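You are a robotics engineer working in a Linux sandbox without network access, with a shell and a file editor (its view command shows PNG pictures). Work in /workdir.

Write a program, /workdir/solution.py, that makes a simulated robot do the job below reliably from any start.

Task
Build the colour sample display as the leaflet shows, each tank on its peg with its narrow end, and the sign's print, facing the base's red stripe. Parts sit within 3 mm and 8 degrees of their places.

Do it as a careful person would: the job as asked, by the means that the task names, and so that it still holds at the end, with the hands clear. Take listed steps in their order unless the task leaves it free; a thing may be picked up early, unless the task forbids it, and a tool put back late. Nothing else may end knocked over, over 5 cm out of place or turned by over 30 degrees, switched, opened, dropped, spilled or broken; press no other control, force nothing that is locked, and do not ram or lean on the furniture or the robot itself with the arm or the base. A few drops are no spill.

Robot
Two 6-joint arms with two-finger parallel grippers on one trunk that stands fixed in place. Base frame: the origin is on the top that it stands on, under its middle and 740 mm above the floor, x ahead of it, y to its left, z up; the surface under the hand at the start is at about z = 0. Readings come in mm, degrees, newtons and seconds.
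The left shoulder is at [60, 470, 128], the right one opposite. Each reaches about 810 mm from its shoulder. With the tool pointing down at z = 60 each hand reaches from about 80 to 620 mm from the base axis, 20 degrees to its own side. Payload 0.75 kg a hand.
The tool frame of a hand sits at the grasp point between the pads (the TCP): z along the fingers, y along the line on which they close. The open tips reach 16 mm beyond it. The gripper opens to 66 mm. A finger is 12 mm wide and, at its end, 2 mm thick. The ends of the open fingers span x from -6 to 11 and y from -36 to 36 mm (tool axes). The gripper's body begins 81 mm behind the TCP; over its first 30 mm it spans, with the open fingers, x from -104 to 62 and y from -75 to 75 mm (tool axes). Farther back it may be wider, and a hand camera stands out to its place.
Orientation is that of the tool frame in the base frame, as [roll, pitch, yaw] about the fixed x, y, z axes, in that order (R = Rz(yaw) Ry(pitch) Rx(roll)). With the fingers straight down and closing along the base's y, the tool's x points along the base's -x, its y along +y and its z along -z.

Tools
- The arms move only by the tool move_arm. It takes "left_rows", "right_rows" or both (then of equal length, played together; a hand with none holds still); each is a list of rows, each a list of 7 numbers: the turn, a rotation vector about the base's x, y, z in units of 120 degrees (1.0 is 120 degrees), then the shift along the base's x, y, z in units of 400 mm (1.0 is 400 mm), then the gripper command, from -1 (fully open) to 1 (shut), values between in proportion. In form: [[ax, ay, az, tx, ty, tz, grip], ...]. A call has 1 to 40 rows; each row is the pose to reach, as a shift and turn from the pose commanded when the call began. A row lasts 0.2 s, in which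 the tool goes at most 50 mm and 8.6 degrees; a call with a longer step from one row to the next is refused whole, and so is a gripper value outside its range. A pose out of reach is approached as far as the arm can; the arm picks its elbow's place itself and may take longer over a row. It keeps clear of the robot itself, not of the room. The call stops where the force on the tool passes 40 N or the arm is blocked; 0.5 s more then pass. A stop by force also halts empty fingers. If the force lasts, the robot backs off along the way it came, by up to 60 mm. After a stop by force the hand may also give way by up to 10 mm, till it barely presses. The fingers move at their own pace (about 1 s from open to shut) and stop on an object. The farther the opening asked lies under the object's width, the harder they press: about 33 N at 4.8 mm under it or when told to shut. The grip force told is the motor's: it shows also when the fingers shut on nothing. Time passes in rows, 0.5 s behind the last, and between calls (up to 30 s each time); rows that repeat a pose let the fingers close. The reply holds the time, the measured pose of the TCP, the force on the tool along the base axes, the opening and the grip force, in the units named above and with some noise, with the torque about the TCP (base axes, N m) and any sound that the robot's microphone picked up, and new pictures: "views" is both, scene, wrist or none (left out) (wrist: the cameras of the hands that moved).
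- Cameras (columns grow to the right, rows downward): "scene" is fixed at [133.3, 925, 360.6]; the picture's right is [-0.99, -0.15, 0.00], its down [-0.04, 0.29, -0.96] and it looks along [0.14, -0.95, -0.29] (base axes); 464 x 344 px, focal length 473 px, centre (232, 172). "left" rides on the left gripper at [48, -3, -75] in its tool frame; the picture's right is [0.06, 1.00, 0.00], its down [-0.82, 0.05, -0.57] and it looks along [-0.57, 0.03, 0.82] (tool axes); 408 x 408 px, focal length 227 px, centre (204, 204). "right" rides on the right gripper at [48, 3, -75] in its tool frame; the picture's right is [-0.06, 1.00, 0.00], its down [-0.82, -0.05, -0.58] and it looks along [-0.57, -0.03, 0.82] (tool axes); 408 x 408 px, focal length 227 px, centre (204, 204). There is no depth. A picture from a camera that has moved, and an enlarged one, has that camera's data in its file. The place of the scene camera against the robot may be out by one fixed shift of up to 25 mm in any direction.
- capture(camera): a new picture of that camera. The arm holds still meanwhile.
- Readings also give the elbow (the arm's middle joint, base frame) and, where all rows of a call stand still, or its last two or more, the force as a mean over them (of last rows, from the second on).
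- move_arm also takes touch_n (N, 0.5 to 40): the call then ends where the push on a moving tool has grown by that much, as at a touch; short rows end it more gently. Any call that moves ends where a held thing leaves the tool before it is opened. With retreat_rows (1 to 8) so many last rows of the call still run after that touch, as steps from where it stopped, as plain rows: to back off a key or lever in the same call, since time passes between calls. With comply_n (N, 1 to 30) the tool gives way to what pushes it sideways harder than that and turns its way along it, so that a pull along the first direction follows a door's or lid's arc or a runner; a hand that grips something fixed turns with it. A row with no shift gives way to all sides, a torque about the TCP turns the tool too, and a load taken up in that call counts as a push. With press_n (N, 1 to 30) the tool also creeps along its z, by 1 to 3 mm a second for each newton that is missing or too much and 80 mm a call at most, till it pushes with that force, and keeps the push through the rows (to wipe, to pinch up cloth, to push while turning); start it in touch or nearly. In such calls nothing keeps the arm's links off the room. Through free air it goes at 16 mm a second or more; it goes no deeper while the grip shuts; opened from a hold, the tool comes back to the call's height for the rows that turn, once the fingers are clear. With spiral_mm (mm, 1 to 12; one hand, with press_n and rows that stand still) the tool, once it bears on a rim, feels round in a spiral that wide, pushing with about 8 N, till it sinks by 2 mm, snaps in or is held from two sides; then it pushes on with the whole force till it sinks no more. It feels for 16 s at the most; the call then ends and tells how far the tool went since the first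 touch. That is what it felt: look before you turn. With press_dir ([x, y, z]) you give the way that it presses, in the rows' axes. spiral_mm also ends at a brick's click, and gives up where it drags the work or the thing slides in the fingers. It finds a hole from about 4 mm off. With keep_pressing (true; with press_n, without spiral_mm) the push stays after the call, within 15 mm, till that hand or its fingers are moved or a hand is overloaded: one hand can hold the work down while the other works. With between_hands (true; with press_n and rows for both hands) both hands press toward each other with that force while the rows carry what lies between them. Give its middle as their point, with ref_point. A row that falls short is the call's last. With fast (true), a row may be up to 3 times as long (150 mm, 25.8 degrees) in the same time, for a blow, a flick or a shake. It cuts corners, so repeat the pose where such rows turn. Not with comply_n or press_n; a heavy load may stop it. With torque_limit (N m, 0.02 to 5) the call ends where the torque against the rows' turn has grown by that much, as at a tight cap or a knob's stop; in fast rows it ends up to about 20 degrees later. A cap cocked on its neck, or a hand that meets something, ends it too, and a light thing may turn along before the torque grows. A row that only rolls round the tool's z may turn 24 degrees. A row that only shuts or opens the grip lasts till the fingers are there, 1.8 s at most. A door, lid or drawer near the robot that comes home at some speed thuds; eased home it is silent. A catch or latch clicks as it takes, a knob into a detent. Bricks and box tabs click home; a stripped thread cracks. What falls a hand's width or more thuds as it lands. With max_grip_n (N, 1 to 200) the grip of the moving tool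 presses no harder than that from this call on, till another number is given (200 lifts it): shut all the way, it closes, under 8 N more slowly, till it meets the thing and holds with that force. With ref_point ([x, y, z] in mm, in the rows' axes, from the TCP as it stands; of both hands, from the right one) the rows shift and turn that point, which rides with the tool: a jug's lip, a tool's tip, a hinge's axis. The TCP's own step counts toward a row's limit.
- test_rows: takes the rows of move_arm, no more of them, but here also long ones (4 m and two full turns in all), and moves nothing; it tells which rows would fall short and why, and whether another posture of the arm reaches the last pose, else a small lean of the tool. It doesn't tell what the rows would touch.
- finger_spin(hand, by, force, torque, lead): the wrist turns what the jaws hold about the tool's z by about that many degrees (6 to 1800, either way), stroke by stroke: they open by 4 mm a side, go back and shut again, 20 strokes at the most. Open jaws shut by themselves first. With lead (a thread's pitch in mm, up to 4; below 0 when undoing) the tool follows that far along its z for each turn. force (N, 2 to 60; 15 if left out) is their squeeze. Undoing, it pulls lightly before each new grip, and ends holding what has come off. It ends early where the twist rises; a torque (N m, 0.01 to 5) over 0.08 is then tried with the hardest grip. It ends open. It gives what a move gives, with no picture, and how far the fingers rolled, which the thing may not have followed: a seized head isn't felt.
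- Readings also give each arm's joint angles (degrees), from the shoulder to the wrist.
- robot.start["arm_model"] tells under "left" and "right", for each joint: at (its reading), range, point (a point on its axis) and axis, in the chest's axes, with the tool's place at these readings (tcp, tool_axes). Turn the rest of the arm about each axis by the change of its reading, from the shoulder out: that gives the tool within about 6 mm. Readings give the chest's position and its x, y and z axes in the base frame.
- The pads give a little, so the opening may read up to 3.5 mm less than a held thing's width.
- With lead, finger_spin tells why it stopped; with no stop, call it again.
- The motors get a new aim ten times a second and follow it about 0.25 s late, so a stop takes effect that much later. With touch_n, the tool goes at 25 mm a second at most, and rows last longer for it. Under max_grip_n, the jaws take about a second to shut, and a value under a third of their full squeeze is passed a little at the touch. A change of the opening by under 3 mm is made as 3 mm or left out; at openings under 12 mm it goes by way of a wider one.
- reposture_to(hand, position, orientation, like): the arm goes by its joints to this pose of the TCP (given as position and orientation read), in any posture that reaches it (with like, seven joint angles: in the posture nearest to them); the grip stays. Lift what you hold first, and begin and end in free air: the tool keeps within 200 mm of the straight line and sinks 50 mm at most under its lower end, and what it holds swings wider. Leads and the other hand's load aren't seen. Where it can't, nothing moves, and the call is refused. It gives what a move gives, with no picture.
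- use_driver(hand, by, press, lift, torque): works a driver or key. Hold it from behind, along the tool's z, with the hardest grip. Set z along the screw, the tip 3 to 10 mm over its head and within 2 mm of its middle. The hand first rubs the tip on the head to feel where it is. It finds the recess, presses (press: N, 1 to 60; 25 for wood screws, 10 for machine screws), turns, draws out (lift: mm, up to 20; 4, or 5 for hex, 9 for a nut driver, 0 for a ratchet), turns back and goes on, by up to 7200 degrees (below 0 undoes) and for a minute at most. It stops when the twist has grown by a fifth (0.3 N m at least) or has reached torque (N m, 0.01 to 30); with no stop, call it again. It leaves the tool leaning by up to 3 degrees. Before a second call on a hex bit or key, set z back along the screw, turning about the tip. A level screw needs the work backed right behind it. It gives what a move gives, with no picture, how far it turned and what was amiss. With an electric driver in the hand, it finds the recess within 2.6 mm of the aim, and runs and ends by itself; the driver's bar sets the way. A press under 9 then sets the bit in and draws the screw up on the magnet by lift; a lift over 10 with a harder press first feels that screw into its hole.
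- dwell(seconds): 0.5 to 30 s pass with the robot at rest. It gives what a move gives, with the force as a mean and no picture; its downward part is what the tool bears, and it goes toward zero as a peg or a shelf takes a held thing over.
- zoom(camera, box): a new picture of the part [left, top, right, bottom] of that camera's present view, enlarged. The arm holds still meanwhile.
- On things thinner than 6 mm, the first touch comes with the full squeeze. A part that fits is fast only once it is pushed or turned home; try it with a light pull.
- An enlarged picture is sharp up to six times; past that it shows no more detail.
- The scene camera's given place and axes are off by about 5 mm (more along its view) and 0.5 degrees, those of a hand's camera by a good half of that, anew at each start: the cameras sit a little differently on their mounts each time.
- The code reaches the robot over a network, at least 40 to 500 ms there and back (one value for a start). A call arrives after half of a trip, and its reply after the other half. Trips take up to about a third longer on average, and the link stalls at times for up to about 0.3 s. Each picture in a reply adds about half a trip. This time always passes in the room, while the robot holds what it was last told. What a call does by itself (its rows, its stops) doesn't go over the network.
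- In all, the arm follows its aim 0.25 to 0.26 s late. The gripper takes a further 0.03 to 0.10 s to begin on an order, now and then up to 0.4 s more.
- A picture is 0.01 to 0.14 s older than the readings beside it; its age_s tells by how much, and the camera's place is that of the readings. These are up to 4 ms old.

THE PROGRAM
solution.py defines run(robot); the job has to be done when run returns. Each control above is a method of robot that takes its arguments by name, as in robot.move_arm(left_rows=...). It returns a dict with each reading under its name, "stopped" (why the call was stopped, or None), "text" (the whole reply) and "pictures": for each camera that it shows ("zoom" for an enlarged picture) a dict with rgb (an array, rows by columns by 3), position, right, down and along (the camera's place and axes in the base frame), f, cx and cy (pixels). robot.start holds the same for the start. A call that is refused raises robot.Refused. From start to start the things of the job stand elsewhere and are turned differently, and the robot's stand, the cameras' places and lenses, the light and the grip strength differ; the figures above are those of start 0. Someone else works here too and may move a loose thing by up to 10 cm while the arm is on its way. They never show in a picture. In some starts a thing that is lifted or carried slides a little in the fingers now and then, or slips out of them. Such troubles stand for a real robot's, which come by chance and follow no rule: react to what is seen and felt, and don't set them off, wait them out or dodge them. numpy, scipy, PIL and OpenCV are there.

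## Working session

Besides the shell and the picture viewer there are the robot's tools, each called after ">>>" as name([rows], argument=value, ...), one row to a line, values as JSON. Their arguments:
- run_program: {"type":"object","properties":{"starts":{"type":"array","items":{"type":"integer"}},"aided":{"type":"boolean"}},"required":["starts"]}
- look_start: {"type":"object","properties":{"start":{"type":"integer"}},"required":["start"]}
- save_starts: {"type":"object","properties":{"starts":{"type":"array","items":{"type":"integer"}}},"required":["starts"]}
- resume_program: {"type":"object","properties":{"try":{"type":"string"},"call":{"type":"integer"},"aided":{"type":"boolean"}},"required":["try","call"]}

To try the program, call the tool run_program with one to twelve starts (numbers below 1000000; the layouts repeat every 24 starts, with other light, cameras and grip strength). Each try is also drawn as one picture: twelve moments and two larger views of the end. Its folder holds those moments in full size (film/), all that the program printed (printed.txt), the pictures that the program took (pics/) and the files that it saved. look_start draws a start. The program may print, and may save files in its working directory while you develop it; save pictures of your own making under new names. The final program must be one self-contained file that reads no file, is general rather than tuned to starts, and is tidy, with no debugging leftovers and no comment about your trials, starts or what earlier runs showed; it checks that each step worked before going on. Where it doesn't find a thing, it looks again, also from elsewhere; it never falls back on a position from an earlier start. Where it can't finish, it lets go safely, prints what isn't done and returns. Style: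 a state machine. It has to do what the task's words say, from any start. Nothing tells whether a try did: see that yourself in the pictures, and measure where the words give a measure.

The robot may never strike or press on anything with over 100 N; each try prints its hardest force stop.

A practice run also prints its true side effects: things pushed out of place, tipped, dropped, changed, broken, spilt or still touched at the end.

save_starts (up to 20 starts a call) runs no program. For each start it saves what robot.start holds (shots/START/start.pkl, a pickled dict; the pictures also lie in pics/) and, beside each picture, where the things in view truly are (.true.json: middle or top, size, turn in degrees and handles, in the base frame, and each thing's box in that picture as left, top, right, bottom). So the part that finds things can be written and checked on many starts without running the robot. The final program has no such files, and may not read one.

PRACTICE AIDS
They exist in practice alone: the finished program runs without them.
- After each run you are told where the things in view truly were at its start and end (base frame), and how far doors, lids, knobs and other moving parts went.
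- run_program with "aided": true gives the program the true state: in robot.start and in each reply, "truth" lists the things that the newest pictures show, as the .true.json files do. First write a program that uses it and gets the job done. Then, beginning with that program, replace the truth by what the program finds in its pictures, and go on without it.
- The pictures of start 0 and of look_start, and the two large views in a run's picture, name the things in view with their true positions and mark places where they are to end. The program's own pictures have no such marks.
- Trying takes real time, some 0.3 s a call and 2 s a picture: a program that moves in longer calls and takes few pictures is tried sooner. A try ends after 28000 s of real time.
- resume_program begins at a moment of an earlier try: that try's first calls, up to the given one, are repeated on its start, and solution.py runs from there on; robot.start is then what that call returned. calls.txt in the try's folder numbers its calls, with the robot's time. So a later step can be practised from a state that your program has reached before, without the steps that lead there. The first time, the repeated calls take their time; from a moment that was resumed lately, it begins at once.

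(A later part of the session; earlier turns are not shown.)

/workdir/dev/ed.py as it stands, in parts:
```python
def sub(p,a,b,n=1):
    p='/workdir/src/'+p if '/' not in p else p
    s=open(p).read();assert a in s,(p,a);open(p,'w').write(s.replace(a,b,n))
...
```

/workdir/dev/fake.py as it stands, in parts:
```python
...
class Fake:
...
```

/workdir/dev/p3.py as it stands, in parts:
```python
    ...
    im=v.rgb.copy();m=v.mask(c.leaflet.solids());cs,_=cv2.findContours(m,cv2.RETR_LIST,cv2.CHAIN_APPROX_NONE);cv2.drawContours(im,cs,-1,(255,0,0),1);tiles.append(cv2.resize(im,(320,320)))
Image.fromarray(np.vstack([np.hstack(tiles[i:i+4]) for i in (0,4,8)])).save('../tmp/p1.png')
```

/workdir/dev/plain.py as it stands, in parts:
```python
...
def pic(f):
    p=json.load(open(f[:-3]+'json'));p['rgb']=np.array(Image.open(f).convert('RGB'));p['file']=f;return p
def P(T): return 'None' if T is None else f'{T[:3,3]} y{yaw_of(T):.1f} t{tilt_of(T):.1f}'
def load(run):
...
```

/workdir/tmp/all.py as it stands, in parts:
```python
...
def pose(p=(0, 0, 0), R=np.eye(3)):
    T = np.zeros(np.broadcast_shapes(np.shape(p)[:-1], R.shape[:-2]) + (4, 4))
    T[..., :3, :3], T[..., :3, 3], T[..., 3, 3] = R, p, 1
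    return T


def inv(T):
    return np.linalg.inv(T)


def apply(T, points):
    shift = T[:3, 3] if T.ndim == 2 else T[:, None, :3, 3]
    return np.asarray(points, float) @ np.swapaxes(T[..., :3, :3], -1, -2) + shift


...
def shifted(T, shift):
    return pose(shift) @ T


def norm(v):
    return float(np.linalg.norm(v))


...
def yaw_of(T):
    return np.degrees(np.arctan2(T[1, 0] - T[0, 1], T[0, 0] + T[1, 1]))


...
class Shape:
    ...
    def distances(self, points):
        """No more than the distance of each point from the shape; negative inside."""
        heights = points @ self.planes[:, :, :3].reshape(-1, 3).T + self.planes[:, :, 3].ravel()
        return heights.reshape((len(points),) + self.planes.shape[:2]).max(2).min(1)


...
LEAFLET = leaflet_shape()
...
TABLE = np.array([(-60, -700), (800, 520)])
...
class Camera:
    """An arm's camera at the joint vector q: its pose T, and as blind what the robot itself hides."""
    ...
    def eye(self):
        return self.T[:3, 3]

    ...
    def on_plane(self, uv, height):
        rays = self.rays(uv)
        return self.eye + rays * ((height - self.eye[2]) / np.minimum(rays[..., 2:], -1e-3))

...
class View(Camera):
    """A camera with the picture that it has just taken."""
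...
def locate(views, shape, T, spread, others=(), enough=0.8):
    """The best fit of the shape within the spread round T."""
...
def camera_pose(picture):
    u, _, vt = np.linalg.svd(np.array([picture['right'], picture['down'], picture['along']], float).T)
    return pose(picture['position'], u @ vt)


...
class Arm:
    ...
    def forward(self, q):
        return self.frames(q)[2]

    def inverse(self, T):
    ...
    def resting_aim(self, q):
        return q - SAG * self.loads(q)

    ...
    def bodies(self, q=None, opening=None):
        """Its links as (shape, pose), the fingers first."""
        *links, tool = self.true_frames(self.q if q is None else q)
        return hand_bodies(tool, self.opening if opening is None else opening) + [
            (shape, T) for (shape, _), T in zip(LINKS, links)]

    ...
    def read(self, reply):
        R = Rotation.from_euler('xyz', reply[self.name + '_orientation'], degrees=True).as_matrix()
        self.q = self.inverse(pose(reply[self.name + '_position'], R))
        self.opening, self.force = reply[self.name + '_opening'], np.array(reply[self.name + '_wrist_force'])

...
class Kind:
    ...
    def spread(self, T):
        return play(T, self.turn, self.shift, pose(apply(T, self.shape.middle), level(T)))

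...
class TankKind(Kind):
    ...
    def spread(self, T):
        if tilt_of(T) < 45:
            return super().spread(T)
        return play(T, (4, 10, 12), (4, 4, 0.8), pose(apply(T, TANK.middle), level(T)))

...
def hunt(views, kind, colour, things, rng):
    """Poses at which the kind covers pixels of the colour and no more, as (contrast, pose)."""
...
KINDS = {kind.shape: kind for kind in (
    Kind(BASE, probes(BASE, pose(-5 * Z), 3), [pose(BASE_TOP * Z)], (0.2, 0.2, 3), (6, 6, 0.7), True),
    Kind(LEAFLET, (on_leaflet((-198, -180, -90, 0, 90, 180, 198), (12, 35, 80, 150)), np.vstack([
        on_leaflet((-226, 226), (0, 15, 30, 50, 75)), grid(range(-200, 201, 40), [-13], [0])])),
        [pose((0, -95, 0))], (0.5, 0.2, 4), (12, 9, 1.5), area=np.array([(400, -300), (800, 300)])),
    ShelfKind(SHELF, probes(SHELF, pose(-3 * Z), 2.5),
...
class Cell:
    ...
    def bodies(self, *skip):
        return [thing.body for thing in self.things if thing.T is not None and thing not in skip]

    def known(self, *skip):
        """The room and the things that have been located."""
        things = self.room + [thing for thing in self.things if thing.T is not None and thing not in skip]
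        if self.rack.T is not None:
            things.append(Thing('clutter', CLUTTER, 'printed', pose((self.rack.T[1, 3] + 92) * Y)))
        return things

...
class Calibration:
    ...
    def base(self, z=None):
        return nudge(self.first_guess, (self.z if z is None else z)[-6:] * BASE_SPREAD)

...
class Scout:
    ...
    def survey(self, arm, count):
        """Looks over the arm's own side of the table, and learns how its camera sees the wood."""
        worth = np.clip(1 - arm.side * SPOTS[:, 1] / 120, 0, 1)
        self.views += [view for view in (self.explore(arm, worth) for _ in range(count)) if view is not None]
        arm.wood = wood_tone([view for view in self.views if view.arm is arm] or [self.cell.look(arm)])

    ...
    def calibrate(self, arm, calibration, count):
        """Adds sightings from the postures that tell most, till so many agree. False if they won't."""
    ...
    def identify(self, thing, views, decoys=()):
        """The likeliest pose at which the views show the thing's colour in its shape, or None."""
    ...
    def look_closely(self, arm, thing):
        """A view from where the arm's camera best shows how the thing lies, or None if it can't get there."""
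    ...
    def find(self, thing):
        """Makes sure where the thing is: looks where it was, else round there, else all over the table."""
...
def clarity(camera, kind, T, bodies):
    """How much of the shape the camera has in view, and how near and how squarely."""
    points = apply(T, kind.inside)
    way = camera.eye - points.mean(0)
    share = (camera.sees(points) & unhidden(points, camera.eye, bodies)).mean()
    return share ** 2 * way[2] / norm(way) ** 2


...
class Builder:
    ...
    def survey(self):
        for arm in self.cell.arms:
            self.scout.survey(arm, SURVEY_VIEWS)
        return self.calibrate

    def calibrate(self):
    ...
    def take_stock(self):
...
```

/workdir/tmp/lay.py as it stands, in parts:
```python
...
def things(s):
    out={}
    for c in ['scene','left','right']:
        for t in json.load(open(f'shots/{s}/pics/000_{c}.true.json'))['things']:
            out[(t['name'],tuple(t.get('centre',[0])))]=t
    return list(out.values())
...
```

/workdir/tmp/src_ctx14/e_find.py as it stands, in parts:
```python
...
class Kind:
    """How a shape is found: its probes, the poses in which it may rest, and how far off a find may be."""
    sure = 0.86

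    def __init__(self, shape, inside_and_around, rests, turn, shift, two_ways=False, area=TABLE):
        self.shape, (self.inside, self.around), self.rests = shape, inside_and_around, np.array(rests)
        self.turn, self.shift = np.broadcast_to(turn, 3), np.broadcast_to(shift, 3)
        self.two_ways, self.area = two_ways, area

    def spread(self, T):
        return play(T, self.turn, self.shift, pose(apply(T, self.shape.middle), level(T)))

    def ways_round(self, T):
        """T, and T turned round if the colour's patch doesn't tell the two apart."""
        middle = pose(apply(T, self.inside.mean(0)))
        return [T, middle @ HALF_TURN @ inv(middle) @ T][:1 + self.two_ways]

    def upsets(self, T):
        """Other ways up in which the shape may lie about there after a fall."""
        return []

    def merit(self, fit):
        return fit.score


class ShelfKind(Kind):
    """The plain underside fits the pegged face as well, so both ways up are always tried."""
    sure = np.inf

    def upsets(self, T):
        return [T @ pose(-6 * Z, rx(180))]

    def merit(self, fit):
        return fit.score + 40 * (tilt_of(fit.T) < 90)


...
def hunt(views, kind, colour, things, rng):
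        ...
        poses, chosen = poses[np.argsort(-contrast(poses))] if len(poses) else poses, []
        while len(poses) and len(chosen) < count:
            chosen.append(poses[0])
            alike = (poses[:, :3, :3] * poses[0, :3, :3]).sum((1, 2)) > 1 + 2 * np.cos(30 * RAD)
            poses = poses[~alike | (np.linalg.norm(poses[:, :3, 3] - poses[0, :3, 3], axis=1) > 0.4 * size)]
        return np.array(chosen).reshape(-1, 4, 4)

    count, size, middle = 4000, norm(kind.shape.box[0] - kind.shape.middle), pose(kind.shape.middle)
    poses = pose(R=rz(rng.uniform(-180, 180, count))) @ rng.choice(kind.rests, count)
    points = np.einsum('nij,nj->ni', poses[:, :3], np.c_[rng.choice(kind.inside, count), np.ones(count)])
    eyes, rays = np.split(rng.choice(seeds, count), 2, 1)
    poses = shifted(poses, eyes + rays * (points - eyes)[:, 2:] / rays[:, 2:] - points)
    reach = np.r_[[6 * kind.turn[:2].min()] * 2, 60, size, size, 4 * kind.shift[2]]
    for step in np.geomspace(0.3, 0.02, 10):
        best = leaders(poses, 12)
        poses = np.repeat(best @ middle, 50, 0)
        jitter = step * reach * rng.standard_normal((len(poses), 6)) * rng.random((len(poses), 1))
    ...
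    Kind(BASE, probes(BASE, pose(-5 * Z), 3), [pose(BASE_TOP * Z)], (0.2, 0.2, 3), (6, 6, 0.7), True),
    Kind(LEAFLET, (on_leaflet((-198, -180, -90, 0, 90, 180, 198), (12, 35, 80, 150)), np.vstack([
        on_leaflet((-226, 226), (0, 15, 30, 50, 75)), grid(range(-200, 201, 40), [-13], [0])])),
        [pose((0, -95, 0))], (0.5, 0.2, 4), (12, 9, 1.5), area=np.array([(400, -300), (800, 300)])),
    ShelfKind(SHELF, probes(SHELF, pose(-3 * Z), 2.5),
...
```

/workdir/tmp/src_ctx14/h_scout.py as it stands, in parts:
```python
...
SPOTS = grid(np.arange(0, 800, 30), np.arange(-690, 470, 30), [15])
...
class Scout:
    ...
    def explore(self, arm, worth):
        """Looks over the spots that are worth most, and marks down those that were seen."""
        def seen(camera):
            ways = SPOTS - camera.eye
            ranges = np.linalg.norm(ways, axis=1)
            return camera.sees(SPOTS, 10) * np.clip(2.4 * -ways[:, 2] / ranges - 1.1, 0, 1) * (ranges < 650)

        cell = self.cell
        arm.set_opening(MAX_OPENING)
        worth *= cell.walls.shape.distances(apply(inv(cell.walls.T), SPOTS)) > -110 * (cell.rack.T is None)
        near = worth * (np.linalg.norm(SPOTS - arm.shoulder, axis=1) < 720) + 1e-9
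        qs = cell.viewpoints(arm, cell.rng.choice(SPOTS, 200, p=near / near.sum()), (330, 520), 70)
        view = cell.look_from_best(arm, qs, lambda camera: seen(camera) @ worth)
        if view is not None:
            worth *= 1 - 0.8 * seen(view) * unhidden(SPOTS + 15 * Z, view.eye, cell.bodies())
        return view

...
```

```bash
cd /workdir/dev; cat > p6.py <<'E'
from plain import *
run='033_start221';d=f'/workdir/runs/{run}/'
files=[x for x in sorted(glob.glob(d+'pics/*.png'),key=lambda x:int(x.split('/')[-1].split('_')[0])) if '000_' not in x]
calls=[l.split() for l in open(d+'calls.txt')]
caps=[(i,c) for i,c in enumerate(calls) if c[3] in('capture','zoom')]
print(len(files),len(caps))
prev=None
for x,(i,c) in zip(files,caps):
    n=int(x.split('/')[-1].split('_')[0]);p=json.load(open(x[:-3]+'json'));T=camera_pose(p)
    sz=Image.open(x).size;r=T[:3,:3]@np.array([(sz[0]/2-p['cx'])/p['f'],(sz[1]/2-p['cy'])/p['f'],1]);aim=T[:3,3]+r*(13-T[2,3])/r[2]
    if 285<n<345 or 'zoom' in x and norm(aim[:2]-(572,-284))<90: print(x.split('/')[-1],c,f'{float(c[1])-prev:.1f}',T[:3,3].round(),aim.round())
    prev=float(c[1])
E
python3 p6.py
```

```text
244 244
290_zoom.png ['254', '435.4', 's', 'zoom'] 11.5 [380. -85. 261.] [393.  56.  13.]
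292_zoom.png ['256', '437.5', 's', 'zoom'] 2.1 [382. -84. 198.] [366.  71.  13.]
303_right.png ['266', '447.4', 's', 'capture'] 9.9 [382. -88. 181.] [397.  84.  13.]
307_zoom.png ['270', '452.6', 's', 'zoom'] 5.2 [381. -90. 260.] [347.  41.  13.]
310_right.png ['273', '457.9', 's', 'capture'] 5.3 [ 410. -218.  416.] [407. -93.  13.]
312_left.png ['275', '461.9', 's', 'capture'] 4.0 [303. 182. 474.] [238.  91.  13.]
314_right.png ['277', '463.8', 's', 'capture'] 1.9 [ 467. -273.  432.] [ 453. -271.   13.]
317_right.png ['279', '471.8', 's', 'capture'] 8.0 [ 246. -143.  427.] [ 281. -205.   13.]
319_right.png ['281', '475.0', 's', 'capture'] 3.2 [ 569. -256.  363.] [ 442. -172.   13.]
321_left.png ['283', '477.6', 's', 'capture'] 2.6 [491. 260. 437.] [466. 155.  13.]
323_left.png ['285', '480.3', 's', 'capture'] 2.7 [485. 124. 389.] [435. 103.  13.]
325_right.png ['287', '483.5', 's', 'capture'] 3.2 [ 470. -520.  441.] [ 441. -528.   13.]
327_right.png ['289', '487.3', 's', 'capture'] 3.8 [ 453. -228.  374.] [ 663. -254.   13.]
329_left.png ['291', '490.4', 's', 'capture'] 3.1 [304. 119. 412.] [388.  -4.  13.]
331_left.png ['293', '492.9', 's', 'capture'] 2.5 [472. 104. 317.] [462.  27.  13.]
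333_left.png ['295', '495.1', 's', 'capture'] 2.2 [486. 167. 363.] [473. 146.  13.]
336_left.png ['297', '497.1', 's', 'capture'] 2.0 [539. 198. 388.] [463. 121.  13.]
338_left.png ['299', '499.5', 's', 'capture'] 2.4 [417.  94. 441.] [425.  54.  13.]
340_left.png ['301', '501.9', 's', 'capture'] 2.4 [397. 189. 353.] [418.   3.  13.]
342_right.png ['303', '510.2', 's', 'capture'] 8.3 [ 438. -142.  465.] [ 418. -164.   13.]
344_right.png ['305', '512.6', 's', 'capture'] 2.4 [ 414. -161.  430.] [ 424. -173.   13.]
546_zoom.png ['497', '889.1', 's', 'zoom'] 27.9 [ 529. -188.  165.] [ 499. -234.   13.]
560_zoom.png ['510', '906.5', 's', 'zoom'] 17.4 [ 485. -168.  154.] [ 519. -258.   13.]
719_zoom.png ['665', '1149.5', 's', 'zoom'] 3.2 [ 562. -313.  186.] [ 576. -372.   13.]
969_zoom.png ['909', '1652.4', 's', 'zoom'] 0.1 [331. 165. 299.] [ 529. -329.   13.]
```

```bash
cd /workdir/dev; cat > p4.py <<'E'
from plain import *
d='/workdir/runs/033_start221/pics/'
files=[x for x in sorted(glob.glob(d+'*.png'),key=lambda x:int(x.split('/')[-1].split('_')[0])) if 'zoom' in x or 1]
sel=[x for x in files if 535<int(x.split('/')[-1].split('_')[0])<575]+[x for x in files if 712<int(x.split('/')[-1].split('_')[0])<725]
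tiles=[]
for x in sel[:12]:
    im=cv2.resize(pic(x)['rgb'],(250,250));cv2.putText(im,x.split('/')[-1][:-4],(3,15),0,.5,(255,255,0));tiles.append(im)
tiles+=[tiles[0]*0]*(-len(tiles)%4)
Image.fromarray(np.vstack([np.hstack(tiles[i:i+4]) for i in range(0,len(tiles),4)])).save('../tmp/p1.png')
E
python3 p4.py; sed -n 488,520p ../runs/033_start221/calls.txt | tr '\n' ';'; grep -n "def unhidden" -A22 ../src/*.py; grep -n "def outline" -A32 ../src/*.py
```

```text
488 849.5 s move_arm;489 849.5 s zoom;490 851.2 s capture;491 854.8 s move_arm;492 854.9 s capture;493 861.1 s move_arm;494 861.2 s zoom;495 881.0 s move_arm;496 889.1 s move_arm;497 889.1 s zoom;498 890.8 s move_arm;499 891.8 s move_arm;500 892.8 s move_arm;501 894.0 s move_arm;502 894.9 s move_arm;503 896.3 s move_arm;504 897.7 s move_arm;505 899.7 s move_arm;506 900.7 s move_arm;507 902.9 s move_arm;508 904.0 s move_arm;509 906.4 s move_arm;510 906.5 s zoom;511 908.0 s capture;512 911.2 s move_arm;513 911.3 s capture;514 917.8 s move_arm;515 917.9 s zoom;516 921.0 s move_arm;517 922.3 s move_arm;518 922.4 s zoom;519 924.0 s move_arm;520 925.0 s move_arm;../src/c_fit.py:122:def unhidden(points, eye, bodies):
../src/c_fit.py-123-    """Which points can be seen from eye past the solids of the bodies, given as (shape, pose)."""
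../src/c_fit.py-124-    clear = np.ones(len(points), bool)
../src/c_fit.py-125-    for shape, T in bodies:
../src/c_fit.py-126-        back = inv(T)
../src/c_fit.py-127-        local, origin = apply(back, points), apply(back, eye)
../src/c_fit.py-128-        ways = unit(local - origin)
../src/c_fit.py-129-        aside = np.linalg.norm(np.cross(ways, shape.middle - origin), axis=1)
../src/c_fit.py-130-        close = np.flatnonzero(clear & (aside < norm(shape.box[0] - shape.middle)))
../src/c_fit.py-131-        local = local[close]
../src/c_fit.py-132-        near = local @ shape.planes[:, :, :3].reshape(-1, 3).T + shape.planes[:, :, 3].ravel() + 0.1
../src/c_fit.py-133-        near = near.reshape((len(local),) + shape.planes.shape[:2])
../src/c_fit.py-134-        far = shape.planes[:, :, :3] @ origin + shape.planes[:, :, 3] + 0.1
../src/c_fit.py-135-        crossing = near / (near - far + 1e-12)
../src/c_fit.py-136-        enter = np.where(near > far, crossing, 0).max(2, initial=0)
../src/c_fit.py-137-        leave = np.where(near < far, crossing, 1).min(2, initial=1)
../src/c_fit.py-138-        clear[close] = ~(enter < leave).any(1)
../src/c_fit.py-139-    return clear
../src/c_fit.py-140-
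../src/c_fit.py-141-
../src/c_fit.py-142-def outline(view, shape, T, others, spacing):
../src/c_fit.py-143-    """The shape's edge points that the view should show, in the shape's frame, with their normals there."""
../src/c_fit.py-144-    points, tangents = shape.edge_points(view, T, spacing)
../src/c_fit.py:142:def outline(view, shape, T, others, spacing):
../src/c_fit.py-143-    """The shape's edge points that the view should show, in the shape's frame, with their normals there."""
../src/c_fit.py-144-    points, tangents = shape.edge_points(view, T, spacing)
../src/c_fit.py-145-    world = apply(T, points)
../src/c_fit.py-146-    keep = np.flatnonzero(view.sees(world))
../src/c_fit.py-147-    keep = keep[unhidden(world[keep], view.eye, [(shape, T), *others])]
../src/c_fit.py-148-    along = view.project(world[keep] + 0.01 * tangents[keep] @ T[:3, :3].T) - view.project(world[keep])
../src/c_fit.py-149-    return points[keep], unit(along[:, ::-1] * [-1, 1])
../src/c_fit.py-150-
../src/c_fit.py-151-
../src/c_fit.py-152-class Fit:
../src/c_fit.py-153-    """A fitted pose T, its covariance, and the share of the expected edge points that were found.
../src/c_fit.py-154-
../src/c_fit.py-155-    loose is the nudge against which the fewest of the expected points were found, and weakest their share.
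../src/c_fit.py-156-    """
../src/c_fit.py-157-
../src/c_fit.py-158-    def __init__(self, T, covariance, agreement, loose=None, weakest=1.0):
../src/c_fit.py-159-        self.T, self.covariance, self.loose, self.weakest = T, covariance, loose, weakest
../src/c_fit.py-160-        self.found = float(agreement.sum())
../src/c_fit.py-161-        self.quality, self.score = self.found / (len(agreement) + 4), 2 * self.found - len(agreement)
../src/c_fit.py-162-
../src/c_fit.py-163-
../src/c_fit.py-164-def edge_misses(view, shape, T, others, reach, origin):
../src/c_fit.py-165-    """For each point of the outline: how a nudge about origin moves it, how far off its edge lies, and how clearly."""
../src/c_fit.py-166-    points, normals = outline(view, shape, T, others, 4)
../src/c_fit.py-167-    if not len(points):
../src/c_fit.py-168-        return np.zeros((0, 6)), np.zeros(0), np.zeros(0)
../src/c_fit.py-169-    world = apply(T, points)
../src/c_fit.py-170-    return (np.einsum('ni,nij->nj', normals, view.jacobian(world, origin)),
../src/c_fit.py-171-            *view.edges_across(view.project(world), normals, reach))
../src/c_fit.py-172-
../src/c_fit.py-173-
../src/c_fit.py-174-def robust_step(misses, information, away, reach):
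```

View /workdir/tmp/p1.png

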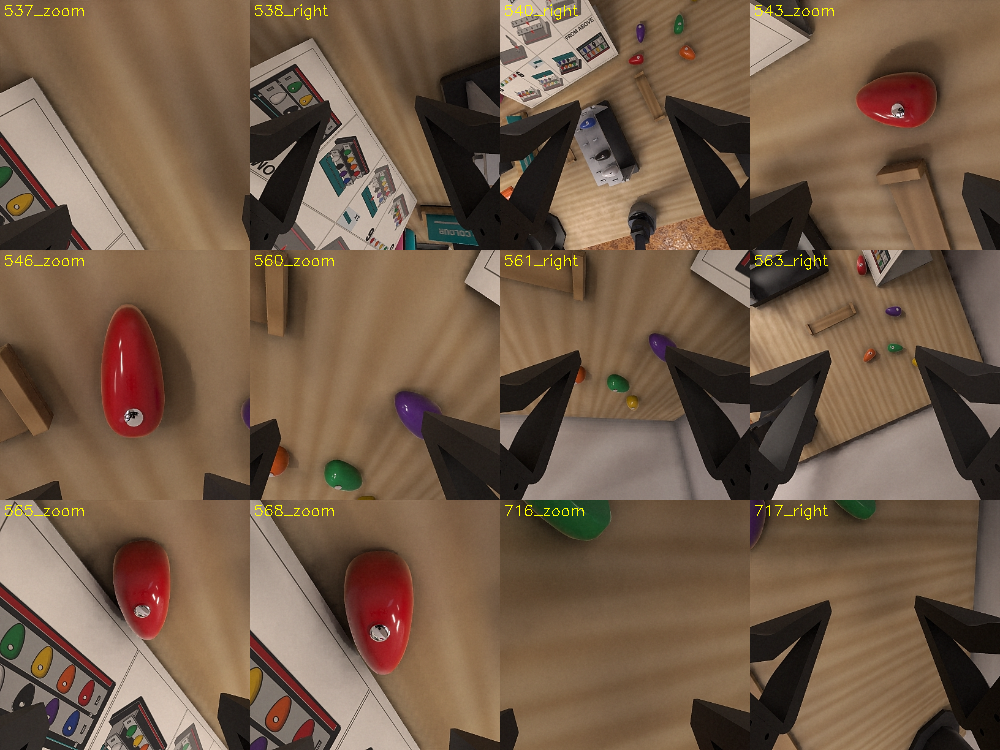

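>>> save_starts(starts=[221])

```text
shots/221: start.pkl, pics/000_scene.true.json, pics/000_right.true.json, pics/000_left.true.json
```

```bash
cd /workdir; sed -n 150,235p src/d_arm.py
```

```text
            (shape, T) for (shape, _), T in zip(LINKS, links)]

    def covers(self, q, opening, other_q, other_opening):
        """The solids of the robot that may be in this arm's picture."""
        bodies = self.bodies(q, opening)
        return [apply(T, solid) for shape, T in bodies[:2] + bodies[3:] + self.other.bodies(other_q, other_opening)
                for solid in shape.solids]

    def spheres(self, qs, opening, load=None):
        """For each joint vector, spheres (x, y, z, radius) over the arm and the points that its hand carries."""
        upper, fore, tool = self.true_frames(qs)
        sets = [(tool, hand_spheres(opening, load) + (0, 0, 0, self.slop)), (fore, LINKS[1][1]), (upper, ELBOW_SPHERES)]
        return np.concatenate([placed(T, spheres) for T, spheres in sets], 1)

    def own_gaps(self, qs, opening, load=None):
        """For each joint vector, the room between the hand with its load and the arm's own foot and upper arm.

        The wrist also has to stay well ahead of the waist's axis, where the arm's posture would be ambiguous.
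        """
        upper, _, tool = self.frames(qs)
        ahead = ((apply(tool, [-HAND * Z])[:, 0] - self.shoulder) * np.cross(upper[:, :3, 1], Z)).sum(1)
        x, y, z, radius = (placed(tool, GUARD_SPHERES) - (*self.shoulder[:2], 0, 0)).T
        foot = np.hypot(np.maximum(np.hypot(x, y) - GUARD_DRUM[0], 0), np.maximum(z - GUARD_DRUM[1], 0)) - radius
        spheres = placed(inv(upper) @ tool, hand_spheres(opening, load))
        return np.min([foot.min(0), gaps(spheres, [(LINKS[0][0], np.eye(4))]), ahead - WRIST_AHEAD], 0)

    # Moving
    def read(self, reply):
        R = Rotation.from_euler('xyz', reply[self.name + '_orientation'], degrees=True).as_matrix()
        self.q = self.inverse(pose(reply[self.name + '_position'], R))
        self.opening, self.force = reply[self.name + '_opening'], np.array(reply[self.name + '_wrist_force'])

    def send(self, aims, **options):
        """One call through these joint aims."""
        steps = difference(self.forward(aims), self.forward(self.aim)) / ([120] * 3 + [400] * 3)
        rows = [[*map(float, step), self.grip] for step in steps]
        try:
            reply = self.robot.move_arm(**{self.name + '_rows': rows}, **options)
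        except self.robot.Refused as refusal:
            raise Setback(str(refusal))
        self.aim = aims[-1]
        trouble = reply['stopped'] or next((reply[key] for key in reply if 'out of reach' in key), None)
        for arm in (self, self.other):
            arm.read(reply)
            if trouble:
                arm.aim = arm.resting_aim(arm.q)
        if trouble:
            raise (Bump if any(word in str(trouble) for word in ('blocked', 'force')) else Setback)(trouble)

    def rows_through(self, aims, speed):
        """Aims along the same way, one row apart at this speed, easing in and out."""
        fine = np.vstack([np.linspace(a, b, int(abs(b - a).max() / 4) + 1, endpoint=False)
                          for a, b in zip(aims, aims[1:])] + [aims[-1:]])
        poses = self.forward(fine)
        steps = difference(poses[1:], poses[:-1])
        cost = np.maximum(np.linalg.norm(steps[:, :3], axis=1) / ROW_TURN,
                          np.linalg.norm(steps[:, 3:], axis=1) / (ROW_SHIFT * speed))
        run = np.r_[0, np.cumsum(cost + 1e-6)]
        ends = np.cumsum(np.r_[0.5, np.ones(int(run[-1] + 0.15)), 0.35])
        return np.array([np.interp(ends / ends[-1] * run[-1], run, joint) for joint in fine.T]).T

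    def follow(self, targets, speed=1.0):
        """Moves through joint targets in free air, allowing for sag and friction."""
        way = np.vstack([self.q, targets])
        heading = np.clip(np.diff(way, axis=0) / 0.3, -1, 1)
        rows = self.rows_through(np.vstack([self.aim, self.resting_aim(way[1:]) + TRAIL * heading]), speed)
        for first in range(0, len(rows), MAX_ROWS):
            self.send(rows[first:first + MAX_ROWS])
        rest = self.resting_aim(self.q)
        sliding = (abs(heading[-1]) == 1) & (abs(self.q - way[0]) > 1)
        self.aim = np.where(sliding, (self.aim + rest + TRAIL * heading[-1]) / 2, self.aim)
        self.aim = np.clip(self.aim, rest - 1.3 * TRAIL, rest + 1.3 * TRAIL)

    def drive(self, route):
        """Follows a route from stop to stop. If the arm meets something, it notes the posture and goes back."""
        for q in route:
            last_stop = self.q
            try:
                self.follow(q[None])
            except Bump:
                self.bumps.append(self.q)
                self.follow(last_stop[None], 0.5)
                raise

    def go(self, T, speed=1.0):
        """Moves the tool along a straight line."""
```

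```bash
cd /workdir/dev; cat > exact.py <<'E'
"""replays a plain run's survey with the program's own decisions, pictures taken from the run"""
from plain import *
import sys,lib
def exact(run,start,loud=False):
    d=f'/workdir/runs/{run}/pics/';f=Fake(start)
    for n in('left','right'): f.start['pictures'][n]=pic(d+f'000_{n}.png')
    b=Builder(f);c=b.cell
    files=iter([x for x in sorted(glob.glob(d+'*.png'),key=lambda x:int(x.split('/')[-1].split('_')[0])) if '000_' not in x])
    def look(arm,points=None):
        x=next(files);p=pic(x);q=arm.inverse(camera_pose(p)@inv(arm.nominal_mount))
        if loud or abs(q-arm.q).max()>2: print(x.split('/')[-1],arm.name,abs(q-arm.q).max().round(1))
        arm.q=q;arm.aim=arm.resting_aim(q);T=arm.forward(q);f.cmd[arm.name]=arm.forward(arm.aim)
        f.r[arm.name+'_position']=T[:3,3];f.r[arm.name+'_orientation']=Rotation.from_matrix(T[:3,:3]).as_euler('xyz',degrees=True)
        return View(arm,p)
    c.look=look
    b.survey();b.calibrate();b.take_stock();return b
if __name__=='__main__':
    b=exact(sys.argv[1],int(sys.argv[1].split('start')[1]),True)
    print(b.cell.walls.T[:2,3])
    for t in b.cell.things: print(t.name,P(t.T))
E
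time python3 exact.py 033_start221 | tr '\n' ';'
```

```text
002_left.png left 0.8;005_left.png left 2.0;008_left.png left 1.1;011_left.png left 0.7;013_left.png left 13.0;016_left.png left 148.4;018_right.png right 44.0;021_right.png right 0.6;023_right.png right 2.2;026_right.png right 3.4;028_right.png right 0.5;031_right.png right 98.2;035_right.png right 89.3;038_right.png right 50.4;040_right.png right 34.6;044_right.png right 38.9;047_right.png right 52.0;053_right.png right 172.4;058_right.png right 32.3;060_right.png right 14.0;063_left.png left 208.1;067_left.png left 19.4;069_left.png left 93.5;072_left.png left 88.4;074_left.png left 77.2;077_left.png left 44.1;080_left.png left 70.5;084_left.png left 102.3;087_left.png left 43.3;[ 795. -640.];base [306.6  14.7  20. ] y178.3 t0.1;rack [453.7 357.2  19. ] y-102.0 t0.2;leaflet [565.9  14.7   2. ] y-91.5 t0.3;side panel [462.5 355.4  19. ] y-102.0 t0.2;side panel [471.8 399.4  18.9] y-102.0 t0.2;shelf [ 251.6 -173.7    5.2] y-162.3 t0.4;shelf [377.7 173.5  21.9] y1.9 t0.4;blue tank [ 452.9 -281.4    0.4] y89.2 t0.5;purple tank [ 575.8 -279.7   -0.1] y-118.6 t0.1;black tank [ 203.3 -411.2   -0.1] y31.9 t0.1;white tank [ 235.3 -326.2   -0.4] y-126.3 t0.5;red tank [ 502.4 -138.7   -0.1] y157.8 t0.1;orange tank [ 443.2 -376.5   -0. ] y-61.1 t0.3;yellow tank [ 588.1 -473.9   -0.1] y25.6 t0.2;green tank [ 535.1 -388.8   -0.1] y66.5 t0.0;sign [444.4 313.2   5.2] y-12.0 t0.2;
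real	0m56.064s
user	1m4.943s
sys	0m0.482s
```

```bash
cd /workdir/dev; cat > p7.py <<'E'
from exact import *
b=exact('033_start221',221);c,sc=b.cell,b.scout
c.look=lambda arm,points=None:Camera(arm,arm.q)
for p in c.panels+c.shelves+c.tanks[:1]: p.seated=True;p.source=p.T;p.T=c.base.T@p.place
pur=c.tanks[1];T0=pur.T;L0=c.leaflet.T
print()
for k in range(6):
    t=time.time();v=sc.look_closely(c.right,pur);print('close',v is not None and v.eye.round(),round(time.time()-t,1))
# leaflet draws
res=collections.Counter();c.leaflet.T=None;keep=[(t,t.T) for t in c.things[1:]]
for t,_ in keep: t.T=None
for s in range(150):
    c.rng=np.random.default_rng(s);c.walls.T=pose((c.rng.choice([775,785,795]),-640,0));T=sc.identify(c.leaflet,sc.views)
    res[None if T is None else (int(round(T[0,3],-1)),int(round(T[1,3],-1)),int(round(yaw_of(T),-1)))]+=1
print(res)
for t,T in keep: t.T=T
sc.identify=lambda *a:None;sc.inspect=lambda th:(False,None);ex=sc.explore
for name,T,L in (('bump',T0,L0),('bump',T0,L0),('none',None,L0),('shifted',None,shifted(L0,np.array([0,-100,0.])))):
    c.leaflet.T=L;pur.T=T;out=[]
    def e(arm,worth):
        v=ex(arm,worth);out.append(arm.name[0]+('-' if v is None else str(v.on_plane([204,130],0)[:2].round().astype(int))));return v
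    sc.explore=e;sc.find(pur);print(name,' '.join(out))
E
time python3 p7.py 2>&1 | tail -12
```

```text
close [ 640. -365.  152.] 0.7
close [ 581. -366.  164.] 0.7
close [ 564. -357.  171.] 0.7
close [ 601. -325.  171.] 0.7
close [ 573. -265.  182.] 0.7
close [ 561. -368.  175.] 0.6
Counter({(570, 10, -90): 94, (570, 20, -90): 54, (780, 220, 180): 2})
bump r[ 600 -227] r[ 229 -104] r[381   8] l[335  67] r[ 631 -228] r[ 597 -135] r[ 583 -165] r[552 -56] l[371 119] r[ 593 -168] r[ 571 -148] r[597 -95] r[ 593 -125] r[ 562 -184] r[577 -96] r[599 -95] r[ 595 -174] r[ 525 -128] r[ 529 -104] r[617 -54]
bump r[ 562 -374] r[ 586 -130] r[575 -71] r[ 583 -147] r[ 588 -134] l[410   1] r[558 -85] r[600 -97] r[ 580 -100] r[ 590 -111] r[ 542 -147] r[562 -98] l[597 125] r[ 607 -157] r[ 594 -168] l[550 140] r[ 533 -153] r[ 600 -169] r[ 592 -173] r[560 -35]
none r[ 537 -337] r[305  84] l[506  83] r[ 490 -397] l[450 271] r[573 -60] r[ 559 -182] r[597 -85] r[ 635 -137] r[ 564 -116] l[595 153] r[561 -68] l[530  98] r[609 -38] r[ 498 -590] r[ 544 -107] r[ 576 -104] l[595  58] l[547 160] l[528  89]
shifted r[449 -98] r[ 483 -325] r[ 524 -161] r[ 526 -235] r[314  48] l[506 227] r[ 582 -127] l[550  65] r[ 653 -510] r[355 -18] l[554 108] l[312 272] r[ 553 -202] l[371  96] r[ 626 -179] l[597 144] r[595 -99] r[ 528 -236] r[590 -90] l[581 145]
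real	3m9.204s
user	3m30.191s
sys	0m0.543s
```

```bash
cd /workdir/dev; cat > p8.py <<'E'
from plain import *
import sys
b=load(sys.argv[1]);c,sc=b.cell,b.scout;kind=KINDS[LEAFLET];bodies=c.bodies(c.leaflet)
for s in range(14):
    c.rng=np.random.default_rng(s);out=[]
    for contrast,T in hunt(sc.views,kind,'printed',c.known(c.leaflet),c.rng)[:4]:
        cl=sorted(sc.views,key=lambda v:-clarity(v,kind,T,bodies))[:3];f=locate(cl,LEAFLET,T,kind.spread(T),bodies,.68)
        out.append(f'({f.T[0,3]:.0f},{f.T[1,3]:.0f},{yaw_of(f.T):.0f}) c{contrast:.2f} q{f.quality:.2f}')
    print(' | '.join(out))
E
time python3 p8.py 033_start221
```

```text
(566,15,-91) c0.86 q0.81 | (780,220,176) c0.77 q0.55 | (565,-79,-92) c0.70 q0.56 | (762,49,89) c0.64 q0.48
(567,21,-91) c0.86 q0.83 | (780,221,176) c0.77 q0.55 | (565,-78,-92) c0.70 q0.56 | (761,-249,-17) c0.60 q0.48
(566,15,-91) c0.86 q0.81 | (780,221,176) c0.78 q0.56 | (565,-79,-92) c0.70 q0.56 | (438,206,-178) c0.61 q0.40
(567,21,-92) c0.86 q0.82 | (781,221,176) c0.78 q0.55 | (565,-78,-92) c0.70 q0.55 | (759,-248,-17) c0.60 q0.47
(566,15,-91) c0.86 q0.81 | (781,220,176) c0.78 q0.56 | (565,-78,-92) c0.70 q0.56 | (772,-252,-17) c0.60 q0.49
(567,20,-92) c0.86 q0.81 | (780,221,176) c0.77 q0.56 | (565,-78,-92) c0.70 q0.56 | (766,145,154) c0.62 q0.39
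(566,15,-91) c0.86 q0.81 | (781,221,176) c0.78 q0.54 | (564,-77,-92) c0.70 q0.56 | (759,-248,-17) c0.60 q0.47
(567,21,-92) c0.86 q0.82 | (781,221,176) c0.78 q0.56 | (565,-78,-92) c0.70 q0.56 | (761,64,89) c0.64 q0.59
(567,21,-91) c0.86 q0.84 | (779,221,176) c0.76 q0.54 | (565,-78,-92) c0.70 q0.56 | (760,58,89) c0.64 q0.59
(567,21,-91) c0.86 q0.83 | (780,221,176) c0.78 q0.56 | (565,-78,-92) c0.70 q0.56 | (437,207,-178) c0.62 q0.40
(567,15,-91) c0.86 q0.81 | (780,220,176) c0.77 q0.56 | (565,-78,-92) c0.70 q0.56 | (771,77,95) c0.64 q0.38
(567,21,-91) c0.86 q0.83 | (780,221,176) c0.74 q0.57 | (565,-78,-92) c0.70 q0.56 | (772,153,159) c0.63 q0.47
(567,15,-91) c0.86 q0.81 | (780,221,176) c0.78 q0.55 | (565,-78,-92) c0.70 q0.56 | (430,213,-173) c0.60 q0.41
(566,15,-91) c0.86 q0.81 | (781,220,176) c0.78 q0.56 | (760,-248,-17) c0.60 q0.47 | (775,100,147) c0.58 q0.47
real	1m38.081s
user	1m33.482s
sys	0m1.219s
```

```bash
cd /workdir; cat > dev/e1.py <<'E'
from ed import *
sub('e_find.py','''    """How a shape is found: its probes, the poses in which it may rest, and how far off a find may be."""
    sure = 0.86

    def __init__(self, shape, inside_and_around, rests, turn, shift, two_ways=False, area=TABLE):
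        self.shape, (self.inside, self.around), self.rests = shape, inside_and_around, np.array(rests)
        self.turn, self.shift = np.broadcast_to(turn, 3), np.broadcast_to(shift, 3)
        self.two_ways, self.area = two_ways, area
''','''    """How a shape is found: its probes, the poses in which it may rest, and how far off a find may be."""
    sure, area, yaws = 0.86, TABLE, (-180, 180)

    def __init__(self, shape, inside_and_around, rests, turn, shift, two_ways=False):
        self.shape, (self.inside, self.around), self.rests = shape, inside_and_around, np.array(rests)
        self.turn, self.shift, self.two_ways = np.broadcast_to(turn, 3), np.broadcast_to(shift, 3), two_ways
''')
sub('e_find.py','''class ShelfKind(Kind):''','''class LeafletKind(Kind):
    """The leaflet stands at the far side of the table and faces the robot."""
    area, yaws = np.array([(400, -300), (800, 300)]), (-110, -70)


class ShelfKind(Kind):''')
sub('e_find.py','rng.uniform(-180, 180, count)','rng.uniform(*kind.yaws, count)')
sub('e_find.py','    Kind(LEAFLET, (on_leaflet','    LeafletKind(LEAFLET, (on_leaflet')
sub('e_find.py','(12, 9, 1.5), area=np.array([(400, -300), (800, 300)])),','(12, 9, 1.5)),')
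sub('h_scout.py','''> -110 * (cell.rack.T is None)
''','''> -110 * (cell.rack.T is None)
        if cell.leaflet.T is not None:
            worth *= LEAFLET.distances(apply(inv(cell.leaflet.T), SPOTS)) > 0
''')
E
python3 -c "import sys;sys.path.insert(0,'dev');exec(open('dev/e1.py').read())"; python3 dev/build.py; cat dev/lib.py | head -20; python3 dev/lastpics.py 24 runs/033_start219 runs/033_start222 runs/033_start227
```

```text
import sys,glob,os
sys.path[:0]=['/workdir/dev','/workdir/tmp']
exec(compile(''.join(open(f).read() for f in sorted(glob.glob('/workdir/src/*.py'))),'/workdir/tmp/all.py','exec'))
open('/workdir/tmp/all.py','w').write(''.join(open(f).read() for f in sorted(glob.glob('/workdir/src/*.py'))))
import log,time,pickle,json
from mont import mont
np.set_printoptions(precision=2,suppress=True,linewidth=200)
def camT(p):
    u,_,v=np.linalg.svd(np.array([p['right'],p['down'],p['along']],float).T);return pose(p['position'],u@v)
def draw(view,bodies,k=1,others=(),sp=4):
    im=cv2.resize(view.rgb,None,fx=k,fy=k,interpolation=cv2.INTER_CUBIC)
    for i,(sh,T) in enumerate(bodies):
        P,n=outline(view,sh,T,[b for j,b in enumerate(bodies) if j!=i]+list(others),sp)
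        if not len(P): continue
        uv=view.project(apply(T,P));o,w=view.edges_across(uv,n,2)
        for u,oo,ww in zip(uv,o,w):
            x,y=np.round((u+.5)*k-.5).astype(int);im[y:y+1+(k>1),x:x+1+(k>1)]=(0,255,0) if ww>.3 and abs(oo)<1.2 else (255,0,255)
    return im
```

View /workdir/tmp/last.png

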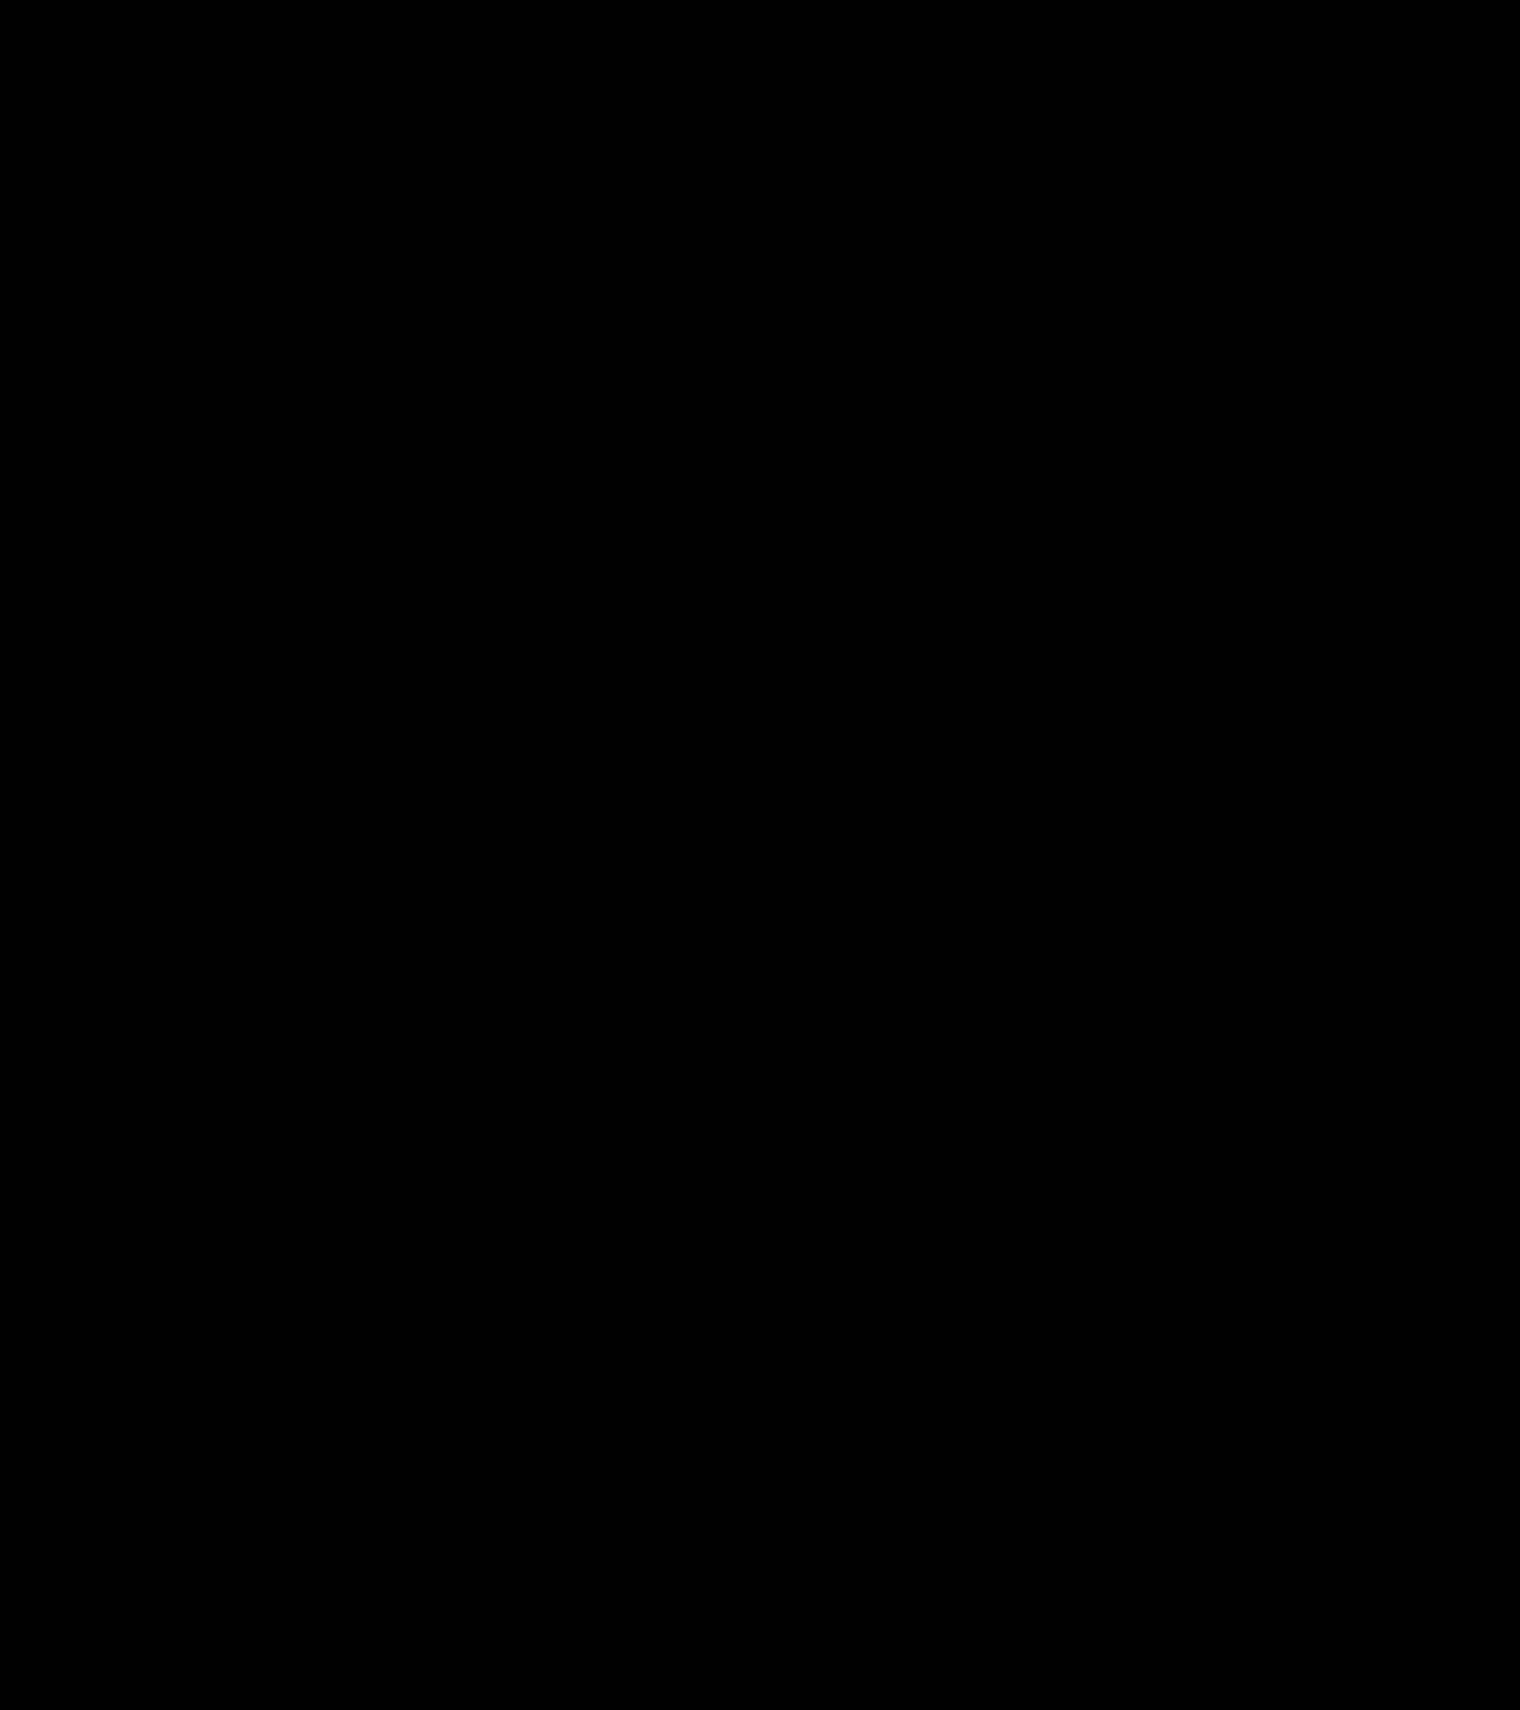

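```bash
cd /workdir; cat dev/lastpics.py; ls runs/033_start219/film; ls runs | grep -E "^0(2[3-7]|30|33)" | tr '\n' ' '
```

```text
"""sheet of the last pictures that the program took: python3 dev/lastpics.py N RUNDIR... """
import sys,glob
from PIL import Image,ImageDraw
n=int(sys.argv[1]);rows=sys.argv[2:];per=8;k=(n+per-1)//per;w=190
S=Image.new('RGB',(w*per,w*k*len(rows)))
for j,r in enumerate(rows):
    fs=sorted(glob.glob(f'runs/{r}/pics/*.png'),key=lambda f:int(f.split('/')[-1].split('_')[0]))[-n:]
    for i,f in enumerate(fs):
        im=Image.open(f).convert('RGB').resize((w,w));ImageDraw.Draw(im).text((3,3),r[-3:]+' '+f.split('/')[-1],fill='yellow');S.paste(im,(w*(i%per),w*(k*j+i//per)))
S.save('tmp/last.png')
00_0s.png
01_26s.png
02_72s.png
03_109s.png
04_175s.png
05_222s.png
06_309s.png
07_387s.png
08_532s.png
09_659s.png
10_858s.png
11_922s.png
023_start124 023_start125 023_start126 023_start127 023_start128 023_start129 023_start130 023_start131 023_start132 023_start133 023_start134 023_start135 024_start136 024_start137 024_start138 024_start139 024_start140 024_start141 024_start142 024_start143 024_start144 024_start145 024_start146 024_start147 025_start148 025_start149 025_start150 025_start151 025_start152 025_start153 025_start154 025_start155 025_start156 025_start157 025_start158 025_start159 026_start160 026_start161 026_start162 026_start163 026_start164 026_start165 026_start166 026_start167 026_start168 026_start169 026_start170 026_start171 027_start172 027_start173 027_start174 027_start175 027_start176 027_start177 027_start178 027_start179 027_start180 027_start181 027_start182 027_start183 030_start184 030_start185 030_start186 030_start187 030_start188 030_start189 030_start190 030_start191 030_start192 030_start193 030_start194 030_start195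 033_start216 033_start217 033_start218 033_start219 033_start220 033_start221 033_start222 033_start223 033_start224 033_start225 033_start226 033_start227 
```

```bash
cd /workdir; python3 dev/lastpics.py 16 033_start219 033_start222 033_start227; cd dev; cat > p5.py <<'E'
from plain import *
import sys,lib
for run in sys.argv[2:]:
    try: b=load(run)
    except Exception as e: print(run,'load failed',repr(e));continue
    c,sc=b.cell,b.scout;res=collections.Counter();qs=[];lo=lib.locate
    def loc(*a,**k):
        f=lo(*a,**k);qs.append(f.quality);return f
    lib.locate=loc
    for s in range(int(sys.argv[1])):
        c.rng=np.random.default_rng(s);T=sc.identify(c.leaflet,sc.views)
        res[None if T is None else (int(round(T[0,3]/20)*20),int(round(T[1,3]/20)*20),int(round(yaw_of(T),-1)))]+=1
    lib.locate=lo
    print(run,dict(res),len(qs),np.percentile(qs,[0,50,100]).round(2).tolist(),flush=True)
E
(OMP_NUM_THREADS=1 timeout 500 python3 p5.py 40 033_start{221,216,217,218,219,220,222,223,224} > ../tmp/a.txt &  OMP_NUM_THREADS=1 timeout 500 python3 p5.py 40 033_start{225,226,227} 030_start{184,185,186,187,188,189} > ../tmp/b.txt; wait); cat ../tmp/a.txt ../tmp/b.txt
```

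```text
033_start221 {(560, 20, -90): 40} 40 [0.8, 0.81, 0.83]
033_start216 {(500, 40, -90): 39, (500, 60, -90): 1} 40 [0.81, 0.86, 0.86]
033_start217 {(560, -40, -90): 40} 40 [0.72, 0.74, 0.75]
033_start218 {(560, -40, -90): 40} 140 [0.3, 0.54, 0.61]
033_start219 {(580, -20, -90): 40} 40 [0.76, 0.82, 0.82]
033_start220 {(580, -20, -90): 40} 40 [0.82, 0.83, 0.83]
033_start225 {(580, 40, -90): 40} 40 [0.72, 0.72, 0.73]
033_start226 {(560, 0, -90): 40} 40 [0.84, 0.84, 0.85]
033_start227 {(560, 20, -90): 40} 40 [0.8, 0.8, 0.8]
030_start184 {(580, 0, -90): 40} 40 [0.73, 0.73, 0.74]
030_start185 {(540, 100, -90): 40} 40 [0.77, 0.78, 0.79]
030_start186 {(560, -20, -90): 40} 40 [0.76, 0.76, 0.77]
```

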